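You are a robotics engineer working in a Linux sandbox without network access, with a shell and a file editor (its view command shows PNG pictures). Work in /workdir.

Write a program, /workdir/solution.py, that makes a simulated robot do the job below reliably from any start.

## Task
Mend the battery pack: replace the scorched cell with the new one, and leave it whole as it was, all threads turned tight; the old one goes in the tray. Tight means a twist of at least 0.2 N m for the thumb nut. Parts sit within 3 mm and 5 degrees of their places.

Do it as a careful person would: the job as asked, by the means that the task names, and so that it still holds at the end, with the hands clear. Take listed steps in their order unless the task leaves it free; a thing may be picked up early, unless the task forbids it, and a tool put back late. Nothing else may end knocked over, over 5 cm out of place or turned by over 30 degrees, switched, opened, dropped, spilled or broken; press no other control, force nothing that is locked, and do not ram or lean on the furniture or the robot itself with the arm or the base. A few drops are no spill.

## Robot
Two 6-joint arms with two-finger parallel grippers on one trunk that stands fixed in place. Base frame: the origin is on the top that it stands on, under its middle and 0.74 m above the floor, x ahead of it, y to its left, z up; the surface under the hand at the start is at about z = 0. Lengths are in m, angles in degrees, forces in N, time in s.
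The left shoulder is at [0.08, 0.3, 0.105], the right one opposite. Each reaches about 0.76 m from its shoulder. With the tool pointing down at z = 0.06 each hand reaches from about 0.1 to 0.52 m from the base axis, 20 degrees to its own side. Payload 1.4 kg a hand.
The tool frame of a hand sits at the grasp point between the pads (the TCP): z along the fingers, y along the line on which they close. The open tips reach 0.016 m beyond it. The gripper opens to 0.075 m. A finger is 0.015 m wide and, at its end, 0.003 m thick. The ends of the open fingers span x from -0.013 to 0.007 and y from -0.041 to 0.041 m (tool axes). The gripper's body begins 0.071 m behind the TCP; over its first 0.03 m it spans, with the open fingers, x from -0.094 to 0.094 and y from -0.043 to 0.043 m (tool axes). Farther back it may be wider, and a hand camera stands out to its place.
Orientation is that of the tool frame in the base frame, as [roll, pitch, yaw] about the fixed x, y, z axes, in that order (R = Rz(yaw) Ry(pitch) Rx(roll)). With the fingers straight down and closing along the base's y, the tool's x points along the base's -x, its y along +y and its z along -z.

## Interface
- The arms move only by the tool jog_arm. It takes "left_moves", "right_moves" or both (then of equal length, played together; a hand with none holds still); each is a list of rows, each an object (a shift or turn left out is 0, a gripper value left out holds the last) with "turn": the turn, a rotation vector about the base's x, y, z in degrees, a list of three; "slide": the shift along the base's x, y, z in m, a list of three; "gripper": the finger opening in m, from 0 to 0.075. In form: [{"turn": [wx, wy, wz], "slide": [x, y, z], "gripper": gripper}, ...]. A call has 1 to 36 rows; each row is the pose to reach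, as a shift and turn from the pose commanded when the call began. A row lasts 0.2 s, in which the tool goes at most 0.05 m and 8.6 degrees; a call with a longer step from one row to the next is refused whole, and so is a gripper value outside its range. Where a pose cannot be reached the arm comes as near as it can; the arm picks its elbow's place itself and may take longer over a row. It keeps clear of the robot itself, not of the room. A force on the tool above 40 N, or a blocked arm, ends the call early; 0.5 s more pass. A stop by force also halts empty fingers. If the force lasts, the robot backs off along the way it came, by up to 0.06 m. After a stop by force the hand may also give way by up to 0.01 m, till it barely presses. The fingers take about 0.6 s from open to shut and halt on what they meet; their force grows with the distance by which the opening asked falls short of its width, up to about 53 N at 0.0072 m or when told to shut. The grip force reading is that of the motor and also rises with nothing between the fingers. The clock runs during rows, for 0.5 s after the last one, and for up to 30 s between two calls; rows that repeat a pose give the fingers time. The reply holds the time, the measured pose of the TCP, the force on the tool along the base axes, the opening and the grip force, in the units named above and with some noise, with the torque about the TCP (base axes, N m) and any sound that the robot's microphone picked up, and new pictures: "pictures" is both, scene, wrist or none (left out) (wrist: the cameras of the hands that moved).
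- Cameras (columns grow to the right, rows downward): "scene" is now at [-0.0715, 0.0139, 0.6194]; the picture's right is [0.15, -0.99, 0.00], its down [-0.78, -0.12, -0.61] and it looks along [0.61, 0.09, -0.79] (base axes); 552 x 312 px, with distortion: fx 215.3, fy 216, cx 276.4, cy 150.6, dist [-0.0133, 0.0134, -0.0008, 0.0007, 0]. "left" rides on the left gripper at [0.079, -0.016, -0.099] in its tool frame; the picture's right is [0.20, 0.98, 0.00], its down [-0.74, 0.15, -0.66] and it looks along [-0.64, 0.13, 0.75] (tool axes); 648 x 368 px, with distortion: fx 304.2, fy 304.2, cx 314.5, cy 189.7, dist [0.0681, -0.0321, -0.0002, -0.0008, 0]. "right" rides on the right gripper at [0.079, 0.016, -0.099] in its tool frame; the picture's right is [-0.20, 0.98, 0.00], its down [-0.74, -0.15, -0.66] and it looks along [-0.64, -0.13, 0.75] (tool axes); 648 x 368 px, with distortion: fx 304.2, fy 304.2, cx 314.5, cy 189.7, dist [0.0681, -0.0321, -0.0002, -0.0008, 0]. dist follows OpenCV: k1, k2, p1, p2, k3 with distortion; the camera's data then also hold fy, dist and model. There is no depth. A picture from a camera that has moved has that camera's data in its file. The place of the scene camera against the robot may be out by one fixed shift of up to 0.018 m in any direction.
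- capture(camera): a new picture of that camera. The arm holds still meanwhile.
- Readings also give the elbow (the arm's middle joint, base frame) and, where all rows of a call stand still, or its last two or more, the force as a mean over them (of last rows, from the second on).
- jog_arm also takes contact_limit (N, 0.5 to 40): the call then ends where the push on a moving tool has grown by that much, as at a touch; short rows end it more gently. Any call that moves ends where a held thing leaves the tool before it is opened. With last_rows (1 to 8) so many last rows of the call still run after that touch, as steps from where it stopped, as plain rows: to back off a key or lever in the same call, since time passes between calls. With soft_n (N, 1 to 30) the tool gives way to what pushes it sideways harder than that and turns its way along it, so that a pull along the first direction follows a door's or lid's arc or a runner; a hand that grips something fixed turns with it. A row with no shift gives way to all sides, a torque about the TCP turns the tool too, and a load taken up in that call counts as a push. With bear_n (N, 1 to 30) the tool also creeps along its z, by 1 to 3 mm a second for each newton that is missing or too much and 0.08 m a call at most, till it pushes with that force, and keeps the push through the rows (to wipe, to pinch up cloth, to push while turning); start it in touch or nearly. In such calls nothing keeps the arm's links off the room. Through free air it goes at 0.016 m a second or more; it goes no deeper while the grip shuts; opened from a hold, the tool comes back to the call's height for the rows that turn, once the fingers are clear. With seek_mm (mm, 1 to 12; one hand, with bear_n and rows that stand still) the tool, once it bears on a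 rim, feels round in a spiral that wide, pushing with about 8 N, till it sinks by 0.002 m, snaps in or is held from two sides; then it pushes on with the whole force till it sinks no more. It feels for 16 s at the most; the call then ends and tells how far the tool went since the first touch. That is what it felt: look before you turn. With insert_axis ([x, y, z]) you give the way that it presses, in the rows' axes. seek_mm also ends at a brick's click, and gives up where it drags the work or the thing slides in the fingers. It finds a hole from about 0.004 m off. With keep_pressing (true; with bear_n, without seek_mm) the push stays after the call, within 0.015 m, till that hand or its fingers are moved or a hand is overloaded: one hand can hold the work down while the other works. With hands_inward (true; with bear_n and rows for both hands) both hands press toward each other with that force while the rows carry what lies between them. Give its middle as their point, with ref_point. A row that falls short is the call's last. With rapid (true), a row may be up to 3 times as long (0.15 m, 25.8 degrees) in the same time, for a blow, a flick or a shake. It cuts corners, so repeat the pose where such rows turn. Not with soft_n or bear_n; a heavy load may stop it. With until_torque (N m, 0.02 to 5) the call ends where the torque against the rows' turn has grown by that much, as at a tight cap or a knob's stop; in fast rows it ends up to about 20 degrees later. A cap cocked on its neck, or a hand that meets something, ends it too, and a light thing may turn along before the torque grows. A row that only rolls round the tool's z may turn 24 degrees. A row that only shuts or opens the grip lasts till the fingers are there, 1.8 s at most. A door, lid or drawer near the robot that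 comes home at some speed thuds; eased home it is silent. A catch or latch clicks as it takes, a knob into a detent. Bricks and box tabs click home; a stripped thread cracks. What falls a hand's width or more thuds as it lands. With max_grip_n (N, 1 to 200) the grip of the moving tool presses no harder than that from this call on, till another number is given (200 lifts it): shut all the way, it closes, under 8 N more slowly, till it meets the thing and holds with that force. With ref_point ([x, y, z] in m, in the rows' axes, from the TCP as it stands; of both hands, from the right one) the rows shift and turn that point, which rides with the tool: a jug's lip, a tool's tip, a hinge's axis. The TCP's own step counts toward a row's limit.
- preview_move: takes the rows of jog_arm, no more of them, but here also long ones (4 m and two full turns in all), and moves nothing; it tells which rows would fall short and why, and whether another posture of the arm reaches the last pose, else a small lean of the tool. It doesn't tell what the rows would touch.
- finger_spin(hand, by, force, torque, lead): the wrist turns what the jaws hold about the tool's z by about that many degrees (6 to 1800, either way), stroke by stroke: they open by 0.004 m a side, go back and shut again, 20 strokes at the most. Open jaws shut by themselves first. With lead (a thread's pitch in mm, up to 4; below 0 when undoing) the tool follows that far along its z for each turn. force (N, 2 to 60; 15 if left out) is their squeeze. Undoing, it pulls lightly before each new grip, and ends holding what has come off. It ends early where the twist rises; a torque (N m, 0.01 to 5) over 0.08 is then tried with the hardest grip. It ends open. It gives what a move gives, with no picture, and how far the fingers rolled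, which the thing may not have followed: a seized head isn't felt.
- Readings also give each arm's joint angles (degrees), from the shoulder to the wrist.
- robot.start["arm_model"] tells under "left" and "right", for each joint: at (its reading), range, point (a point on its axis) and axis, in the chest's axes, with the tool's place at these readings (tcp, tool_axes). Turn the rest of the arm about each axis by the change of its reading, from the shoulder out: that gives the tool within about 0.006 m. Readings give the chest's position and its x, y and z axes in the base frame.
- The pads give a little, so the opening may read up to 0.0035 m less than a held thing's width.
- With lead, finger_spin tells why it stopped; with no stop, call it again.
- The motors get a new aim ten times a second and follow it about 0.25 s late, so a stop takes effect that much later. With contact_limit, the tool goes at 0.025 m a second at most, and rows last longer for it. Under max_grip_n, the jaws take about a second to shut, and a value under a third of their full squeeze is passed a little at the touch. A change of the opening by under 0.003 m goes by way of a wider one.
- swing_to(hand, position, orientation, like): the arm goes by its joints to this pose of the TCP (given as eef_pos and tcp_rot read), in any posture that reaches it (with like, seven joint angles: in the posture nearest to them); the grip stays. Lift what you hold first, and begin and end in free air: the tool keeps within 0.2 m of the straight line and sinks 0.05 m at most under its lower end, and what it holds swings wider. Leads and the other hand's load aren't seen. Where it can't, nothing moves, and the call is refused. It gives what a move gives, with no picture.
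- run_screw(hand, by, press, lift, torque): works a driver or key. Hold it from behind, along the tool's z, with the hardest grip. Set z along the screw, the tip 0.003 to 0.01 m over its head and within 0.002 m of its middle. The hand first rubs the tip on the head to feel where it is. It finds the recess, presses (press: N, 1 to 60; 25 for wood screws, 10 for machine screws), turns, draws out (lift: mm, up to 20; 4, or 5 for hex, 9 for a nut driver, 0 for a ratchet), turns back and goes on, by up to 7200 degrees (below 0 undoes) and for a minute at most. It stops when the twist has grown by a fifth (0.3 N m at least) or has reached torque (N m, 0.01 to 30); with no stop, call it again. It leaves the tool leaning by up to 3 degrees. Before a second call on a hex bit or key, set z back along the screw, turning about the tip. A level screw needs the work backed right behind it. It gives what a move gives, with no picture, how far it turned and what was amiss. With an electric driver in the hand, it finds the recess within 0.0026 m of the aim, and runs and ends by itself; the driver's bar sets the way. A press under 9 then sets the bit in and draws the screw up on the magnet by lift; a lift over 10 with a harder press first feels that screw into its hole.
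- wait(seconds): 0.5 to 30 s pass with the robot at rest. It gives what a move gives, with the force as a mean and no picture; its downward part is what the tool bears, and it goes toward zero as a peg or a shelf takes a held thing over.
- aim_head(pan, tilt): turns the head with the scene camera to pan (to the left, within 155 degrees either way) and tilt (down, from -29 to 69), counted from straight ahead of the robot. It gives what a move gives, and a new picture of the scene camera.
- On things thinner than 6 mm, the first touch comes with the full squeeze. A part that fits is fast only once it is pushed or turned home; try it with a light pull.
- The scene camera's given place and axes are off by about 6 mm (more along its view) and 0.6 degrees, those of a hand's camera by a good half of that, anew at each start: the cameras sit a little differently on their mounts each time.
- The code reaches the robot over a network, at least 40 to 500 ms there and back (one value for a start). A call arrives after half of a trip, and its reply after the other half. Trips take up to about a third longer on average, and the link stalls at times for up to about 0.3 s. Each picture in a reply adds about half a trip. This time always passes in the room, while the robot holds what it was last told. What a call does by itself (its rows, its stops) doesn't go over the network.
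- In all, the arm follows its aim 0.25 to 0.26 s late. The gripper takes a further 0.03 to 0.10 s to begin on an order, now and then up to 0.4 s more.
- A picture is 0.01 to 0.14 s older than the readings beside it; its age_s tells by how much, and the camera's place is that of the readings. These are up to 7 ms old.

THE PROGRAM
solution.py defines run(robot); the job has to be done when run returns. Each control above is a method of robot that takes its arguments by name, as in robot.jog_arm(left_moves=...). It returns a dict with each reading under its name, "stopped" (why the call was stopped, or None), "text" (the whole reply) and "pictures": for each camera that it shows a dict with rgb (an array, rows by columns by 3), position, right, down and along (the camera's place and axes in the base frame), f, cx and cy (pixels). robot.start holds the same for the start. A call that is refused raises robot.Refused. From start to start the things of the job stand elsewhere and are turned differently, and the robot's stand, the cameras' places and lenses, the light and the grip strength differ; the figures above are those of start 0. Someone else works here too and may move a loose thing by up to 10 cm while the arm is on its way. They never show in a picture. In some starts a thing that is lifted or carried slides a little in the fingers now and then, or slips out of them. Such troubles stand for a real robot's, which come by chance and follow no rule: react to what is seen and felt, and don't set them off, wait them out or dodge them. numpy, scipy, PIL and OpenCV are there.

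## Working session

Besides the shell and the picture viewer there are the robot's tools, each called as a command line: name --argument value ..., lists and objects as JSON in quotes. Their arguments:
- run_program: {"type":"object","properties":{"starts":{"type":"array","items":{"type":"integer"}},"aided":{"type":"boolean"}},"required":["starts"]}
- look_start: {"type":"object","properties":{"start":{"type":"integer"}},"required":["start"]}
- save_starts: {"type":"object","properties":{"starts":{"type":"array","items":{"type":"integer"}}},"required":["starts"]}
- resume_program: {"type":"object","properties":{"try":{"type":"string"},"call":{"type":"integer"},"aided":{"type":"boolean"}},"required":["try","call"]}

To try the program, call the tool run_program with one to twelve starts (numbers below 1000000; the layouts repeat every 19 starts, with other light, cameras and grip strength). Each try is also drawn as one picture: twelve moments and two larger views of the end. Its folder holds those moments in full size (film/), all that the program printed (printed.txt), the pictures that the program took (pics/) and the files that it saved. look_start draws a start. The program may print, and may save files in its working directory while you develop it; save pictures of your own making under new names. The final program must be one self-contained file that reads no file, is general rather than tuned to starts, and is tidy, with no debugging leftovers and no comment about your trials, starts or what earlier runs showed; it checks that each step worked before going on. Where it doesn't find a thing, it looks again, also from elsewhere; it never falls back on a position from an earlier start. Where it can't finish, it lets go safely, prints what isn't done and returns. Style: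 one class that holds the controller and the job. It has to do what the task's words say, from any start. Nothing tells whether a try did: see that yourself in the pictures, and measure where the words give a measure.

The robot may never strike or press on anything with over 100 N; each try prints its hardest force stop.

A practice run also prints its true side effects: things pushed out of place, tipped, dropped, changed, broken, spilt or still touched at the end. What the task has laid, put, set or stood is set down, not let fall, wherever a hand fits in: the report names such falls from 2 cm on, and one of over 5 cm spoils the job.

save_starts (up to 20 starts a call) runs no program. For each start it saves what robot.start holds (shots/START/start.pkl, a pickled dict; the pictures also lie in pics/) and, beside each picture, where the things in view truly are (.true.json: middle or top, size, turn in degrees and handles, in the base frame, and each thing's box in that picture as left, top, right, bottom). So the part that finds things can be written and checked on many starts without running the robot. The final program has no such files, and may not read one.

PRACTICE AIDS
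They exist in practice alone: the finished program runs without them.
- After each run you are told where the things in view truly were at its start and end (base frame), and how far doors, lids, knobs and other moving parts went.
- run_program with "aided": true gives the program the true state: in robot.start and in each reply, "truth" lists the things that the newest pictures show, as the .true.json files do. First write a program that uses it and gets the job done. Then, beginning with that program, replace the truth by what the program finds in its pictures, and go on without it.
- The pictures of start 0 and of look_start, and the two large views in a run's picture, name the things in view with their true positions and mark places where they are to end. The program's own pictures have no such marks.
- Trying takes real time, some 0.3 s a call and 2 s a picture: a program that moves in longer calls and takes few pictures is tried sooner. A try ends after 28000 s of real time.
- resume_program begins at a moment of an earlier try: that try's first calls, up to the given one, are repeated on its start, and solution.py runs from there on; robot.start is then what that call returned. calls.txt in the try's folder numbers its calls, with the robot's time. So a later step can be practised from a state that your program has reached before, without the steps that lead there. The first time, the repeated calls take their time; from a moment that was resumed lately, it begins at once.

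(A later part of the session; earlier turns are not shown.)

```bash
cd /workdir; sed -n 1,380p src/job.py
```

```text
    def fit_pack(self, view, guess, span):
        """The best of several fits of the pack to a picture."""
        def starts():
            yield guess
            yield search(view, shape, guess, span, turns, self.load())[0]
            for x, y in ((8, 0), (-8, 0), (0, 8), (0, -8), (16, 0), (-16, 0)):
                yield guess @ shifted(x * MM, y * MM)

        turns = np.arange(-2, 3) * 5 * DEG if span < 0.03 else np.arange(-5, 6) * 5 * DEG
        shape, doubt = self.pack_shape(), 3 * self.pack_doubt() + np.diag(spread(12, 12, 0, 0, 0, 5) ** 2)
        return best_of((fit(view, shape, guess, doubt, self.load(), start=start) for start in starts()), 0.78)

    def watch_pack(self, span=0.015):
        """Takes a picture and learns from it where the pack is; gives the fit, or None if it isn't there."""
        view = self.look()
        if self.held:
            self.inspect(view)
        found = self.fit_pack(view, self.pack, span)
        if found.support < 0.6 or found.count < 40:
            return None
        self.register(view, found)
        return found

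    def inspect(self, view):
        """Measures how the held thing sits in the fingers."""
        tool = self.tool()
        axes = np.kron(np.eye(2), tool[:3, :3])
        doubt = axes @ np.diag(spread(3, 0.4, 3, 0.5, 3, 0.5) ** 2) @ axes.T
        fits = (fit(view, self.held.shape, tool @ self.held.frame, doubt, self.scenery(),
                    start=tool @ shifted(z=slide * MM) @ self.held.frame) for slide in (0, -4, 4, 8))
        found = best_of(fits, 0.8)
        if found.support > 0.6:
            self.held.frame = inverse(tool) @ found.frame
        return found

    # ------------------------------------------------------------ finding things

    def survey(self):
        """Finds the things on the bench with the scene camera, keeping the best sight of each."""
        picture = self.call("capture", camera="scene")["pictures"]["scene"]
        view = develop(picture, camera_frame(picture))
        ball = np.stack(combine(*[[-0.036, 0.036]] * 3), -1)
        for side in ("left", "right"):
            foot = self.foot_of(side)
            frames = links(foot, backward(foot, self.read_tool(side)))
            chain = [foot * [1, 1, 0], *(frame[:3, 3] for frame in frames[1:5]), apply(frames[6], [-0.044, 0, -0.11])]
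            for begin, end in zip(chain, chain[1:]):
                hide(view, np.vstack([begin + ball, end + ball]), grey=True)
            hide(view, apply(frames[6], HULL[(HULL[:, 2] > -0.11) & (HULL[:, 0] < 0.02)]), grey=True)
        for name, shape in (("tray", TRAY), ("pack", self.pack_shape()), ("holder", HOLDER),
                            ("leaflet", LEAFLET), ("new cell", CELL)):
            if name == "leaflet":
                frame, _ = search(view, shape, flat(0.55, 0, -np.pi / 2) @ LEANING, 0.35, np.arange(-80, 81, 8) * DEG)
                frame, score = search(view, shape, frame, 0.025, np.arange(-6, 7, 2) * DEG)
            else:
                paint, rests = KINDS[name.split()[0]]
                frame, score = scan(view, shape, paint, rests[:1])
            if name not in self.surveyed or score > self.surveyed[name].score:
                self.surveyed[name] = Record(shape=shape, frame=frame, score=score)
            if self.surveyed[name].score > 0.3:
                cover(view, shape, self.surveyed[name].frame)

    def viewpoints(self, place, distance):
        """Tool frames from which the hand's camera sees a place from three sides; none if it is too far."""
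        yaw, lean, more = combine(np.arange(0, 360, 15) * DEG, np.arange(0, 41, 10) * DEG, [0, 0.03])
        tools = pose(place) @ downward(yaw, lean) @ shifted(0.02 + more, 0, -distance - more)
        room = self.rate(tools, rise=0)
        score = np.where(room > 0.005, room - 0.015 * lean - 0.1 * more, -1)
        roll = np.nan_to_num(self.joints_for(tools)[:, 5])
        return [tools[(score - 0.02 * abs(roll - wanted)).argmax()] for wanted in (0, -1.2, 1.2) if score.max() > -1]

    def roam(self, place, distance):
        """Yields pictures of a place from three sides, and then of the rest of the bench."""
        spots = np.stack(combine([0.15, 0.33, 0.51], np.arange(-0.45, 0.46, 0.18), [0.06]), -1)
        spots = spots[on_bench(*spots.T[:2])]
        for spot in [None, *spots[np.linalg.norm(spots - place, axis=1).argsort()]]:
            for tool in self.viewpoints(place, distance) if spot is None else self.viewpoints(spot, 0.1)[:1]:
                self.travel(tool, grip=None if self.held else 0.075)
                yield self.look(calibrate=not self.held)

    def seek_pack(self):
        """Finds the pack, and which way round it stands, from above it; gives the picture."""
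        for view in self.roam(self.on_pack(0, 60), 0.09):
            for wide in (False, True):
                guess = scan(view, self.pack_shape(), ORANGE if "lid" in self.fitted else TEAL,
                             [UPRIGHT])[0] if wide else self.pack
                found = max((self.fit_pack(view, guess @ turned(Z, turn), 0.05) for turn in (0, np.pi)),
                            key=lambda found: found.support)
                if found.support > 0.66 and found.count > 150:
                    self.pack = flat(*found.frame[:2, 3], heading(found.frame))
                    self.unsettle(0.03, 10)
                    self.register(view, found)
                    return view
        raise RuntimeError("the pack can't be found")

    def hover(self, goal, **options):
        """Takes the hand to goal(), a frame that depends on where the pack is seen."""
        for _ in range(3):
            aim = goal()
            self.travel(aim, **options)
            self.unsettle(0.001, 0.5)
            if not self.watch_pack():
                self.seek_pack()
            elif np.linalg.norm(goal()[:3, 3] - aim[:3, 3]) < 0.008:
                self.home = self.pack if self.home is None else self.home
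                return
        raise RuntimeError("the pack can't be made out from near by")

    def sight(self, view, name, span=0.025):
        """Seeks a loose thing in a picture, so far round its last place or, with no span, all over."""
        thing, others = self.things[name], self.scenery(name) + self.load()
        spins = span and thing.shape[:, 7].all() and abs(thing.frame[2, 2]) > 0.9
        if span:
            guesses = [thing.frame @ end for end in (UPRIGHT, FLIP)[:1 + (name == "new cell")]]
            guesses += [search(view, thing.shape, guess, span, [0] if spins else np.radians([-8, -4, 0, 4, 8]),
                               others)[0] for guess in guesses]
        else:
            for body in others:
                cover(view, *body)
            guesses = [scan(view, thing.shape, *KINDS[name.split()[0]])[0]]
        fits = [best_fit(view, thing.shape, guess, spread(8, 8, 1.5, 0.5, 0.5, 0.1 if spins else 5), others)
                for guess in guesses]
        found = max(fits, key=lambda found: found.support * (found.count > 25)
                    + search(view, thing.shape, found.frame, 2 * MM, others=others)[1])
        if found.support > 0.6 and found.count > 25:
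            thing.frame = found.frame
        return thing.frame is found.frame

    def locate(self, name):
        """Measures where a loose thing is; False if that is not where it was believed to be."""
        before, start, gap = self.things[name].frame, self.tool(), self.reading("finger_gap")
        near = self.sight(self.look(), name)
        if not (near or any(self.sight(view, name, None) for view in self.roam(before[:3, 3], 0.12))):
            raise RuntimeError(f"the {name} can't be found")
        now = self.things[name].frame
        if np.linalg.norm(now[:3, 3] - before[:3, 3]) > 0.008 or now[:3, 2] @ before[:3, 2] < 0.95:
            return False
        if not near:
            self.things[name].frame = pose(now[:3, 3], before[:3, :3])
            self.travel(start, grip=None if self.held else gap)
        return True

    def refine(self, name):
        """Corrects the place of a loose thing between the fingers, if a picture shows it well."""
        thing = self.things[name]
        found = best_fit(self.look(), thing.shape, thing.frame, spread(3, 3, 1.5, 0.5, 0.5, 1), self.scenery(name))
        if found.support > 0.6 and np.linalg.norm(difference(found.frame, thing.frame)[:3]) < 0.008:
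            thing.frame = found.frame
        return found

    def scorched_slot(self, view):
        """The one slot whose cell shows no colour of a sound one, if the picture tells."""
        pixels = np.argwhere(view.seen[::2, ::2])[:, ::-1] * 2.0
        depth, paint, _ = cast(view, [(self.pack_shape(), self.pack)], pixels)
        x, _, z = apply(inverse(self.pack), view.frame[:3, 3] + rays(view, pixels) * depth[:, None]).T / MM
        green = -sample(view.tone, pixels)[:, 1]
        sides = [green[(paint == TEAL) & (abs(x - slot) < 8) & (z > 33) & (z < 57)] for slot in SLOTS]
        colours = np.array([np.median(side) if len(side) > 15 else np.inf for side in sides])
        order = np.argsort(colours)
        return order[0] if colours[order[0]] < 0.15 and 0.3 < colours[order[1]] < np.inf else None

    # ------------------------------------------------------------ taking and setting down

    def on_pack(self, x, z):
        return apply(self.pack, np.stack(np.broadcast_arrays(x, 0, z), -1) * MM)

    def berth(self, name):
        """Where a part sits in the pack, as x and z, and how far above that it first catches; in mm."""
        if name.startswith("nut"):
            return POSTS[int(name[-1])], NUT_SEAT + THREAD, STUD_TOP - NUT_SEAT - THREAD
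        return (0, LID_SEAT, STUD_TOP - LID_SEAT) if name == "lid" else (SLOTS[self.slot], CELL_SEAT, SOCKET)

    def seat(self, name):
        return pose(self.on_pack(*self.berth(name)[:2]), self.pack[:3, :3])

    def hold(self, name, shape, frame):
        """Shuts the fingers on a thing that lies between them."""
        gap = self.grip(0, 40)
        if abs(gap + 0.0015 - 2 * bounds(shape)[0, 3]) > 0.004:
            raise RuntimeError(f"the fingers missed the {name}")
        self.things.pop(name, None)
        self.fitted.pop(name, None)
        self.held = Record(name=name, shape=shape, frame=inverse(self.tool()) @ frame, gap=gap)
        self.held.frame[1, 3] = 0

    def note_let_go(self):
        """Notes where the thing that has left the fingers will be: in its seat, or on the bench below."""
        name, shape, frame = self.held.name, self.held.shape, self.tool() @ self.held.frame
        x, z, mouth = self.berth(name)
        off = difference(frame, self.seat(name))[:3] / MM
        if np.hypot(*off[:2]) < 5 and off[2] < mouth - 2:
            self.fitted[name] = lifted(shape, x, z)
        else:
            self.things[name] = Record(shape=shape, frame=flat(*frame[:2, 3], heading(frame)) @ resting(shape, UPRIGHT))
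        self.held = None

    def lose(self):
        self.lost = self.held.name
        self.note_let_go()
        raise RuntimeError(f"the {self.lost} slipped out of the fingers")

    def release(self, wider=0.012):
        if self.held:
            self.note_let_go()
        self.grip(min(0.075, self.reading("finger_gap") + wider))

    def rise(self, height, **options):
        self.move(self.eased(raised(self.tool(), height)), **options)

    def pick(self, name, grasps):
        """Picks a loose thing up by the grasp that has most room; False if none has any."""
        thing = self.things[name]
        spins = ALL_ROUND if thing.shape[:, 7].all() else ALL_ROUND[:1]
        for _ in range(4):
            tools = (thing.frame @ spins[:, None] @ grasps).reshape(-1, 4, 4)
            score = np.where(abs(tools[:, 2, 1]) < 0.1, self.rate(tools, [name], 0.04), -1)
            if score.max() < 0.004:
                return False
            effort = np.abs(np.nan_to_num(self.joints_for(tools)) - self.joints()).max(1)
            spin, number = divmod((score - 0.002 * effort).argmax(), len(grasps))
            thing.frame, chosen = thing.frame @ spins[spin], grasps[number]
            clear = apply(thing.frame, skin(thing.shape))[:, 2].max() - apply(thing.frame @ chosen, HULL)[:, 2].min()
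            self.travel(self.eased(raised(thing.frame @ chosen, clear + 0.022)),
                        grip=2 * bounds(thing.shape)[0, 3] + 0.02)
            if self.locate(name):
                self.move(raised(thing.frame @ chosen, 0.01))
                self.refine(name)
                self.move(thing.frame @ chosen, pace=0.005)
                self.settle(thing.frame @ chosen, MM, 1)
                self.hold(name, thing.shape, thing.frame)
                return True
        raise RuntimeError(f"the {name} doesn't stay where it is seen")

    def fetch(self, name, grasps, makeshifts):
        """Picks a thing up by one of the grasps, if need be after moving it by a makeshift one."""
        if not self.pick(name, grasps):
            if self.pick(name, makeshifts):
                self.park(grasps)
            if not self.pick(name, grasps):
                raise RuntimeError(f"the hand can't get at the {name}")

    def bench_place(self, tilt, *later):
        """A free place of the bench for the held thing, tilted so, that also suits one of each later set of grasps."""
        x, y, yaw = combine(np.arange(0.1, 0.48, 0.02), np.arange(-0.42, 0.43, 0.02), np.arange(0, 360, 20) * DEG)
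        out = np.hypot(x - self.foot[0], y - self.foot[1])
        places = (flat(x, y, yaw) @ resting(self.held.shape, tilt))[on_bench(x, y) & (out > 0.17) & (out < 0.39)]
        apart = self.room(places, skin(self.held.shape))
        score = 0.7 * apart
        for grasps in [[inverse(self.held.frame)], *later]:
            left = score > 0
            score[left] = np.minimum(score[left], np.max([self.rate(places[left] @ tool) for tool in grasps], axis=0))
        if score.max() <= 0:
            raise RuntimeError(f"there is no room for the {self.held.name}")
        way = np.linalg.norm(places[:, :3, 3] - self.tool()[:3, 3], axis=1)
        return places[np.where(score > 0, score + 0.05 * apart.clip(0, 0.08) - 0.01 * way, -1).argmax()]

    def set_down(self, place, height=0.02, wider=0.014):
        """Brings the held thing to rest at a place, and opens the fingers."""
        self.travel(raised(place, height) @ inverse(self.held.frame))
        self.inspect(self.look())
        goal = place @ inverse(self.held.frame)
        self.move(raised(goal, -4 * MM), pace=0.004, touch=True)
        self.move(raised(self.tool(), -0.5 * MM), touch=True)
        name = self.held.name
        self.release(wider)
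        self.things[name].frame = place

    def park(self, *later):
        """Sets the held thing down, as it hangs, on a free place of the bench."""
        axis = (self.tool() @ self.held.frame)[2, :3]
        tilt = turned(Y, np.round(np.arctan2(-axis[0], axis[2]) / (np.pi / 2)) * np.pi / 2)
        self.set_down(self.bench_place(tilt, *later))
        self.rise(0.04)

    def take(self, name, shape, grasps):
        """Grips a part that sits in the pack."""
        chosen = grasps[slack(self.joints_for(raised(self.seat(name) @ grasps, 0.035))).argmax()]
        self.hover(lambda: self.eased(raised(self.seat(name) @ chosen, 0.04)), grip=2 * bounds(shape)[0, 3] + 0.014)
        self.move(raised(self.seat(name) @ chosen, 0.004))
        self.watch_pack()
        self.settle(self.seat(name) @ chosen)
        self.hold(name, shape, self.seat(name))

    def insert(self, turn):
        """Feels the held part, turned so, down into its seat, trying the likeliest spots first, and lets it go."""
        goal = self.seat(self.held.name) @ turn @ inverse(self.held.frame)
        mouth = self.berth(self.held.name)[2] * MM
        spots = np.stack(combine(*[np.arange(-4, 4.1, 0.25) * MM] * 2), -1)
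        chance = np.exp(-np.linalg.norm(spots, axis=1) / MM)
        for _ in range(16):
            aim = shifted(*spots[chance.argmax()]) @ goal
            self.move(raised(aim, mouth + 4 * MM), pace=0.008)
            self.settle(raised(aim, mouth + 4 * MM), 0.5 * MM)
            self.move(raised(aim, mouth - 8 * MM), pace=0.003, touch=True)
            reached = difference(self.tool(), goal)[:3]
            if reached[2] < mouth - 4 * MM:
                break
            chance *= 1 - 0.95 * np.exp(-(np.linalg.norm(spots - reached[:2], axis=1) / (1.1 * MM)) ** 4)
        else:
            self.move(raised(aim, mouth + 8 * MM))
            raise RuntimeError(f"the {self.held.name} doesn't go in")
        goal = shifted(*reached[:2]) @ goal
        for sway in (0, 2, 4):
            self.move(raised(goal, -5 * MM), pace=0.004, touch=True)
            if difference(self.tool(), goal)[2] < 3 * MM:
                self.move(raised(self.tool(), -MM), touch=True)
                return self.release()
            angle = np.arange(1, 17) * np.pi / 4
            ring = shifted(np.cos(angle) * (sway + 2) * MM, np.sin(angle) * (sway + 2) * MM) @ raised(self.tool(), -4 * MM)
            self.follow(self.joints_for(ring), touch=True)
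        self.move(raised(goal, mouth + 8 * MM), pace=0.005)
        raise RuntimeError(f"the {self.held.name} doesn't go home")

    # ------------------------------------------------------------ the whole pack

    def carry_plan(self, place):
        """The pack's way to a place, the best grasp for it, and the least room along it."""
        step = difference(place, self.pack)
        way = np.array([nudged(self.pack, step * share) for share in np.linspace(0, 1, 9)])
        apart = self.room(way, skin(BASE), ["pack"])
        lean, yaw, along = combine(np.arange(-20, 31, 10), [0, 180], np.arange(-30, 31, 10))
        grasps = grasp(LID_SEAT + 5, lean, yaw, along)
        tools = way[::2, None] @ grasps
        score = self.rate(tools.reshape(-1, 4, 4), ["pack"], 0.035).reshape(5, -1).min(0)
        roll = np.nan_to_num(self.joints_for(tools)[..., 5])
        score[np.ptp(roll, axis=0) > np.pi] = -1
        best = (score.clip(None, 0.02) - 1e-4 * abs(lean) - 1.5e-4 * abs(along)).argmax()
        return grasps[best], min(score[best], apart.min() - min(apart[0], apart[-1], 0.02) + 0.012)

    def carry_pack(self, place):
        """Carries the closed pack, just clear of the bench, to a place."""
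        chosen, room = self.carry_plan(place)
        if room < 0.003:
            raise RuntimeError("there is no way to carry the pack")
        self.hover(lambda: self.eased(raised(self.pack @ chosen, 0.04)), grip=0.042)
        self.move(self.pack @ chosen, pace=0.008)
        self.settle(self.pack @ chosen, MM, 1)
        if abs(self.grip(0) - 0.026) > 0.004:
            raise RuntimeError("the fingers missed the pack")
        chosen = inverse(self.pack) @ self.tool()
        try:
            self.rise(0.014, pace=0.004)
            self.settle(raised(self.pack @ chosen, 0.009), 2 * MM, 1)
            self.move(raised(place @ chosen, 0.009), pace=0.01)
            self.move(raised(place @ chosen, -0.007), pace=0.003, touch=True)
        finally:
            frame = self.tool() @ inverse(chosen)
            self.pack = flat(*frame[:2, 3], heading(frame))
            self.unsettle(0.005, 3)
        self.release()
        self.rise(0.035)
        if not self.watch_pack():
            self.seek_pack()

    def work_room(self, places):
        """For each place of the pack, the hand's room while it turns the nuts, and the pack's to slide round them."""
        passing = ["pack", "new cell"]
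        score = np.full(len(places), np.inf)
        for x, turn in zip(*combine(POSTS, [-14, -28])):
            swung = places @ shifted(x * MM) @ turned(Z, turn * DEG) @ shifted(-x * MM)
            score = np.minimum(score, self.room(swung, skin(BASE), passing) + 0.012)
        for x, roll in zip(*combine(POSTS, [0, -110, 110, -55, 55])):
            left = score > 0
            nuts = (places[left] @ shifted(x * MM, 0, (NUT_SEAT + 24) * MM))[:, :3, 3]
            score[left] = np.minimum(score[left], self.rate(self.over(nuts, roll * DEG), passing, 0.028))
        return score

    def bring_pack_near(self, enough=0.017):
        """Draws the pack to where the wrist can turn both nuts, unless it has enough room there."""
        if self.work_room(self.pack[None])[0] > enough:
            return
        x, y, turn = combine(*[np.arange(-0.2, 0.21, 0.02)] * 2, np.arange(-60, 61, 15) * DEG)
        places = flat(x + self.pack[0, 3], y + self.pack[1, 3], turn + heading(self.pack))
        ends = scatter(places, np.array([[-0.1, 0, 0], [0.1, 0, 0]]))
        score = np.minimum(self.work_room(places), self.room(places, skin(BASE), ["pack"])).clip(None, 0.03)
        score[~on_bench(ends[..., 0], ends[..., 1]).all(1)] = -1
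        order = np.argsort(0.1 * np.hypot(x, y) + 0.008 * abs(turn) - score)
        for place in places[order[score[order] > 0.012]][:150]:
            if self.carry_plan(place)[1] > 0.008:
                return self.carry_pack(place)
```

```bash
cd /workdir; sed -n 381,800p src/job.py
```

```text
        raise RuntimeError("there is no place where the hand could turn the nuts")

    def put_pack_back(self):
        if np.linalg.norm(difference(self.home, self.pack) * [1, 1, 0, 0, 0, 0.1]) > 0.012:
            self.carry_pack(self.home)

    # ------------------------------------------------------------ the cells

    def stand_up(self, name):
        """Gets a cell to stand on the bench with its frame upright; an inverted one is laid down on the way."""
        for _ in range(4):
            up = self.things[name].frame[2, 2]
            if up > 0.7:
                return
            if up > -0.7:
                self.fetch(name, grasp(8, [-52, 52]), grasp(0, np.arange(52, 129, 19)))
            else:
                self.fetch(name, grasp(-8, [-128, 128]), grasp(-18, np.arange(130, 241, 10)))
                self.change_ends(name)
            self.set_down(self.bench_place(UPRIGHT))
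            self.rise(0.04)
            self.locate(name)
        raise RuntimeError(f"the {name} doesn't stay standing")

    def change_ends(self, name):
        """Lays the held cell down and, with the fingers close about it, swings over to its other end."""
        side = np.sign(self.tool()[2, 0])
        grasps = grasp(np.linspace(-8, 8, 13), side * np.linspace(128, 52, 13))
        self.set_down(self.bench_place(turned(Y, side * np.pi / 2), grasps[6:7], grasps[12:]), wider=0.01)
        cell = self.things[name]
        self.follow(self.joints_for(raised(cell.frame, MM) @ grasps))
        self.refine(name)
        self.settle(cell.frame @ grasps[-1], MM)
        self.hold(name, cell.shape, cell.frame)

    def beside_pack(self, tool):
        """The tool shifted out of the row, to the side where it has more room."""
        tools = pose(np.outer([-0.045, 0.045], self.pack[:3, 1])) @ tool
        return tools[self.rate(tools, ["pack"], 0).argmax()]

    def tray_place(self, tool):
        """The best place for a cell in the tray, if the hand gets there in this grasp."""
        x, y, yaw = combine(np.linspace(-0.04, 0.04, 5), np.linspace(-0.026, 0.026, 5), np.arange(0, 360, 15) * DEG)
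        places = self.things["tray"].frame @ flat(x, y, yaw, 36.5 * MM)
        score = self.rate(places @ tool, rise=0.045).clip(None, 0.015) - 0.05 * np.hypot(x, y)
        return places[score.argmax()] if score.max() > 0.003 else None

    def in_tray(self, name):
        place = apply(inverse(self.things["tray"].frame), self.things[name].frame[:3, 3])
        return (np.abs(place[:2]) < TRAY[0, 2:4] - 0.01).all()

    def discard_old_cell(self):
        name = "old cell"
        if name in self.things and self.in_tray(name):
            return
        if name in self.fitted:
            self.take(name, SCORCHED, TOP_GRASPS)
            self.rise(0.032, pace=0.005)
            self.move(self.beside_pack(self.tool()), pace=0.008)
        else:
            self.stand_up(name)
            self.fetch(name, TOP_GRASPS[:1], grasp(18, np.arange(-50, 61, 10)))
        for _ in range(5):
            place = self.tray_place(inverse(self.held.frame))
            if place is None:
                fitting = [tool for tool in grasp(18, np.arange(20, 61, 10)) if self.tray_place(tool) is not None]
                if not fitting:
                    raise RuntimeError("the tray is out of reach")
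                self.park(fitting[1:2] or fitting)
                self.fetch(name, np.array(fitting[1:2] or fitting), TOP_GRASPS[:1])
                continue
            self.travel(raised(place, 0.045) @ inverse(self.held.frame))
            if self.locate("tray"):
                self.set_down(place, 0.045)
                return self.rise(0.04)
        raise RuntimeError("the tray doesn't stay where it is seen")

    def fit_new_cell(self):
        name = "new cell"
        if name in self.fitted:
            return
        self.stand_up(name)
        self.fetch(name, TOP_GRASPS[:1], grasp(18, np.arange(-50, 61, 10)))
        turns = turned(Z, np.array([0, np.pi]))
        turn = turns[slack(self.joints_for(raised(self.seat(name) @ turns, 0.03) @ TOP_GRASPS[0])).argmax()]
        self.hover(lambda: self.beside_pack(raised(self.seat(name) @ turn, 0.032) @ inverse(self.held.frame)))
        self.move(raised(self.seat(name) @ turn, 0.032) @ inverse(self.held.frame), pace=0.008)
        self.watch_pack()
        self.insert(turn)
        self.rise(0.035)

    # ------------------------------------------------------------ the lid: contact board and spacer together

    def take_lid_off(self):
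        if "lid" in self.fitted:
            self.take("lid", LID, LID_GRASPS)
            self.rise(0.04, pace=0.004)
            self.park()

    def fit_lid(self):
        if "lid" in self.fitted:
            return
        fitting = slack(self.joints_for(raised(self.seat("lid") @ LID_GRASPS, 0.04))) > 2
        self.fetch("lid", LID_GRASPS[fitting], grasp(5, *combine(np.arange(-20, 41, 10), [0, 180])))
        self.hover(lambda: self.beside_pack(raised(self.seat("lid"), 0.042) @ inverse(self.held.frame)))
        self.move(raised(self.seat("lid"), 0.04) @ inverse(self.held.frame), pace=0.008)
        self.watch_pack()
        self.insert(UPRIGHT)
        self.rise(0.035)

    # ------------------------------------------------------------ the nuts

    def at_nut(self, post, height, roll):
        """The tool round a nut that stands so many mm above its seat, with the last joint at roll degrees."""
        return self.over(self.on_pack(POSTS[post], NUT_SEAT + 23.5 + height), roll * DEG)

    def nut_height(self, post):
        return np.clip(PITCH * self.undone[post] / 360, 0, THREAD)

    def count_turn(self, post, begin, end):
        """Notes that a nut is turned with the last joint going from one roll to another."""
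        yaws = np.unwrap(heading(self.at_nut(post, 0, np.linspace(begin, end, 4))))
        self.undone[post] += 0.992 * (yaws[-1] - yaws[0]) / DEG
        self.fitted[f"nut {post}"] = lifted(NUT, POSTS[post], NUT_SEAT + self.nut_height(post))

    def reach_nut(self, post, roll):
        self.hover(lambda: self.at_nut(post, 20, roll), grip=0.034)
        self.move(self.at_nut(post, self.nut_height(post), roll))
        self.settle(self.at_nut(post, self.nut_height(post), roll), tries=1)

    def twirl(self, post, turn, push=0):
        """One stroke that turns a loose nut to the left by up to so many degrees, aimed so many mm too deep.

        The fingers then let go and swing back round the nut, over the terminals.
        """
        begin = np.sign(turn) * ROLL
        end = begin - 2 * ROLL * np.clip(turn / STROKE, -1, 1)
        self.count_turn(post, begin, end)
        height = self.nut_height(post)
        forth = self.joints_for(self.at_nut(post, height - push, begin + (end - begin) * EASE))
        back = self.joints_for(self.at_nut(post, height + (6 - height) * HUMP, end + (begin - end) * EASE))
        if not self.follow(0.022, forth, 0.036, back, rapid=True):
            raise RuntimeError(f"the hand was stopped at a nut ({self.reply['stopped']})")
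        self.unsettle(0.001, 0.7)
        if not (self.watch_pack() or self.watch_pack(0.04)):
            raise RuntimeError("the pack has shifted under the hand")

    def came_off(self, post):
        """Whether the pack still lies flat, rather than hanging from the nut in the fingers."""
        view, shape = self.look(), self.pack_shape()
        self.inspect(view)
        lift = difference(self.tool() @ self.held.frame, self.seat(self.held.name))[2]
        pivot = -np.sign(POSTS[post]) * BASE[0, 2]
        hanging = self.pack @ shifted(pivot) @ turned(Y, lift / (pivot - POSTS[post] * MM)) @ shifted(-pivot)
        lying, hanging = (best_of((fit(view, shape, frame, spread(4, 4, 1, 1, 0.5, 3), self.load(),
                                       start=frame @ shifted(x * MM)) for x in (0, -4, 4)), 0.85)
                          for frame in (self.pack, hanging))
        return lift > 0.004 and lying.support > max(0.45, hanging.support)

    def take_nut_off(self, post):
        """Undoes a nut, the last of its thread under a light pull, and parks it."""
        name = f"nut {post}"
        if name not in self.fitted:
            return
        if not any(self.undone):
            self.bring_pack_near(0.005)
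        self.reach_nut(post, ROLL)
        while self.undone[post] < FREE_TURN - 180:
            self.twirl(post, FREE_TURN - 140 - self.undone[post])
        height, turn = self.nut_height(post), FREE_TURN + 40 - self.undone[post]
        end = ROLL - 2 * ROLL * (turn / STROKE if turn > 20 else 1)
        self.count_turn(post, ROLL, end)
        self.hold(name, NUT, raised(self.seat(name), (height - THREAD) * MM))
        share = np.linspace(0, 1, 21)[1:]
        path = self.at_nut(post, height + np.minimum(4, 8 * share), ROLL + (end - ROLL) * share)
        jammed = not self.follow(self.joints_for(path), rapid=True, until_torque=0.08)
        self.rise(0.009, pace=0.003)
        if not self.came_off(post):
            self.held, roll = None, self.joints()[5] / DEG
            back = min(ROLL, roll + 120 * jammed)
            self.undone[post] = FREE_TURN + 70 if jammed else self.undone[post]
            self.count_turn(post, roll, back)
            self.follow(self.joints_for(self.at_nut(post, THREAD, roll + (back - roll) * share)))
            raise RuntimeError(f"the {name} hasn't come off")
        self.undone[post] = FREE_TURN
        self.rise(0.012, pace=0.005)
        self.watch_pack()
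        self.park()

    def fit_nut(self, post):
        name = f"nut {post}"
        if name in self.fitted:
            return
        self.fetch(name, grasp(10.5)[None], grasp(10.5, np.arange(-30, 41, 10)))
        turns = turned(Z, np.pi * (1 - post) + np.radians([-40, 40, -90, 90, 180]))
        fitting = self.rate(raised(self.seat(name) @ turns, 0.02) @ grasp(10.5), ["pack"], 0.003) > 0.008
        turn = turns[fitting.argmax()]
        self.hover(lambda: raised(self.seat(name) @ turn, 0.026) @ inverse(self.held.frame))
        self.insert(turn)
        self.rise(0.022)

    def run_nut_down(self, post):
        """Turns a nut down its thread, by count, to somewhat above its seat."""
        if self.undone[post] > 100:
            self.reach_nut(post, -ROLL)
            while self.undone[post] > 100:
                self.twirl(post, 50 - self.undone[post], push=3 * (self.undone[post] > FREE_TURN - 400))
            self.rise(0.02)

    def braced(self, post, tool):
        """The joints' aim with which the tool, at a frame round a nut, presses the pack to the bench through it.

        As far as the fingers close along the pack, they also bear toward its far end, whose friction counts most.
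        """
        end, along = np.sign(POSTS[post]), tool[:3, 0] @ self.pack[:3, 1]
        force = self.pack[:3, :3] @ (BRACING * [end * along ** 2, end * along ** 2, 1])
        tilt = -end * along * X
        joints = self.joints_for(tool @ shifted(z=13 * MM) @ pose(turn=rotation(TILT * tilt)) @ shifted(z=-13 * MM))
        arms = levers(self.foot + self.shift, joints + self.offsets, self.on_pack(POSTS[post], NUT_SEAT + 10))
        return joints + np.r_[force, tool[:3, :3] @ tilt * TILTING] @ arms / STIFFNESS

    def wrench(self, post, roll, pieces, place):
        """From a roll of the wrist on, turns a braced nut to the right by so many times 30 degrees.

        It ends where the camera sees the pack slide along: the nut then resists with more than the bench's
        friction, and the pack is turned back by it, toward a place. Gives the degrees that the pack slid.
        """
        def play(path):
            if not self.follow(path, touch=True):
                raise RuntimeError(f"the hand was stopped at a nut ({self.reply['stopped']})")

        self.reach_nut(post, roll)
        tools = self.at_nut(post, 0.5, roll) @ turned(Z, np.arange(-2, 6 * pieces + 1) * 5 * DEG)
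        free, braced = self.joints_for(tools), np.array([self.braced(post, tool) for tool in tools])
        if abs(self.grip(0) + 0.0015 - 2 * NUT[0, 2]) > 0.004:
            raise RuntimeError(f"the fingers missed the nut {post}")
        play(np.linspace(free[2], braced[2], 8)[1:])
        for now in range(8, len(tools), 6):
            play(braced[now - 5:now + 1])
            before = self.pack
            self.unsettle(0.006, 10)
            if not self.watch_pack(0.04):
                raise RuntimeError("the pack can't be made out from the nut")
            slid = difference(before, self.pack)[5] / DEG
            if slid > 8:
                break
        play(np.linspace(braced[now], free[now], 6)[1:])
        back = round(difference(place, self.pack)[5] / DEG / 5) + 1
        if slid > 8 and back > 0:
            play(free[:now][::-1][:back])
            self.pack = flat(*before[:2, 3], heading(place))
            self.unsettle(0.006, 4)
        self.release(0.011)
        self.rise(0.02)
        return slid

    def tighten_nut(self, post):
        """Turns a nut to its seat, and on, with the fingers along the pack, until the pack slides twice instead."""
        self.bring_pack_near(0.005)
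        place, rolls, slides = self.pack, np.arange(12 - ROLL, ROLL - 26, 2), []
        if not any(self.wrench(post, rolls[0], 7, place) > 8 for _ in range(6)):
            raise RuntimeError(f"the nut {post} doesn't reach its seat")
        while len(slides) < 2 or min(slides[-2:]) < 15:
            if len(slides) == 10:
                raise RuntimeError(f"the nut {post} doesn't get tight")
            midway = self.at_nut(post, 0, rolls) @ turned(Z, 15 * DEG)
            slides.append(self.wrench(post, rolls[np.abs(midway[:, :3, 1] @ self.pack[:3, 0]).argmax()], 1, place))

    # ------------------------------------------------------------ the job

    def choose_arm(self):
        """Surveys the bench and takes the arm that has to stretch least."""
        def stretch(side):
            places = np.array([self.surveyed[name].frame[:3, 3] for name in ("pack", "pack", "tray", "new cell")])
            return ((np.hypot(*(places - self.foot_of(side)).T[:2]) - 0.38).clip(0) ** 2).sum()

        self.survey()
        self.use(min(("left", "right"), key=stretch))
        self.pack = self.surveyed["pack"].frame
        self.note_survey(np.zeros(3))
        self.look(calibrate=True)

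    def note_survey(self, error):
        self.things = {name: Record(shape=thing.shape, frame=pose(error) @ thing.frame)
                       for name, thing in self.surveyed.items()
                       if name in ("tray", "new cell") or name != "pack" and thing.score > 0.3}

    def get_bearings(self):
        """Looks at the pack from three sides to learn the arm's errors and which cell is scorched."""
        self.slot = self.scorched_slot(self.seek_pack())
        self.survey()
        error = (self.pack - self.surveyed["pack"].frame)[:3, 3]
        self.note_survey(error * (np.linalg.norm(error) < 0.04))
        for tool in self.viewpoints(self.on_pack(0, 60), 0.08)[1:]:
            self.travel(tool)
            view = self.look(calibrate=True)
            found = self.fit_pack(view, self.pack, 0.025)
            if found.support > 0.6:
                self.register(view, found)
                self.slot = self.scorched_slot(view) if self.slot is None else self.slot
        if self.slot is None:
            raise RuntimeError("no cell can be told as the scorched one")
        for name in ("tray", "new cell"):
            if self.surveyed[name].score < 0.3:
                self.locate(name)
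        del self.fitted[f"cell {self.slot}"]
        self.fitted["old cell"] = lifted(SCORCHED, SLOTS[self.slot], CELL_SEAT)
        cell = self.things["new cell"]
        cell.shape, cell.frame = for_slot(CELL, self.slot), cell.frame @ turned(Y, np.pi * self.slot)

    def check_pack(self):
        """Draws the hand clear and sees that the pack stands whole."""
        self.seek_pack()

    def recover(self):
        """Gets the hand free and empty after a step has failed, and finds what has slipped from it."""
        if self.held:
            self.rise(0.015)
            self.park()
        else:
            self.release(0.01)
            self.rise(0.04)
        if self.lost in self.things and not self.in_tray(self.lost):
            self.locate(self.lost)
        self.lost = None

    def attempt(self, step, *arguments):
        for tries_left in (4, 3, 2, 1, 0):
            try:
                if tries_left < 4:
                    self.recover()
                return step(*arguments)
            except (RuntimeError, self.robot.Refused) as trouble:
                if not tries_left:
                    raise
                print(f"Trying again: {trouble}")

    def give_up(self):
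        """Leaves the hand empty and clear, as far as that can be done safely."""
        self.lost = None
        try:
            self.recover()
        except (RuntimeError, self.robot.Refused) as trouble:
            print(f"The hand can't get clear: {trouble}")

    def mend(self):
        steps = [("find the scorched cell", self.get_bearings),
                 ("bring the pack within reach", self.bring_pack_near),
                 ("stand the new cell the right way up", self.stand_up, "new cell"),
                 ("take off the first nut", self.take_nut_off, 0),
                 ("take off the second nut", self.take_nut_off, 1),
                 ("take off the board and spacer", self.take_lid_off),
                 ("put the scorched cell in the tray", self.discard_old_cell),
                 ("fit the new cell", self.fit_new_cell),
                 ("fit the spacer and board", self.fit_lid),
                 ("fit the first nut", self.fit_nut, 0),
                 ("run the first nut down", self.run_nut_down, 0),
                 ("fit the second nut", self.fit_nut, 1),
                 ("run the second nut down", self.run_nut_down, 1),
                 ("tighten the first nut", self.tighten_nut, 0),
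                 ("tighten the second nut", self.tighten_nut, 1),
                 ("put the pack back in its place", self.put_pack_back),
                 ("check the pack", self.check_pack)]
        self.choose_arm()
        for number, (_, *step) in enumerate(steps):
            try:
                self.attempt(*step)
            except (RuntimeError, self.robot.Refused) as trouble:
                self.give_up()
                print(f"Stopped, as {trouble}. Not done: {', '.join(step[0] for step in steps[number:])}.")
                return
        print("The pack is mended.")
```

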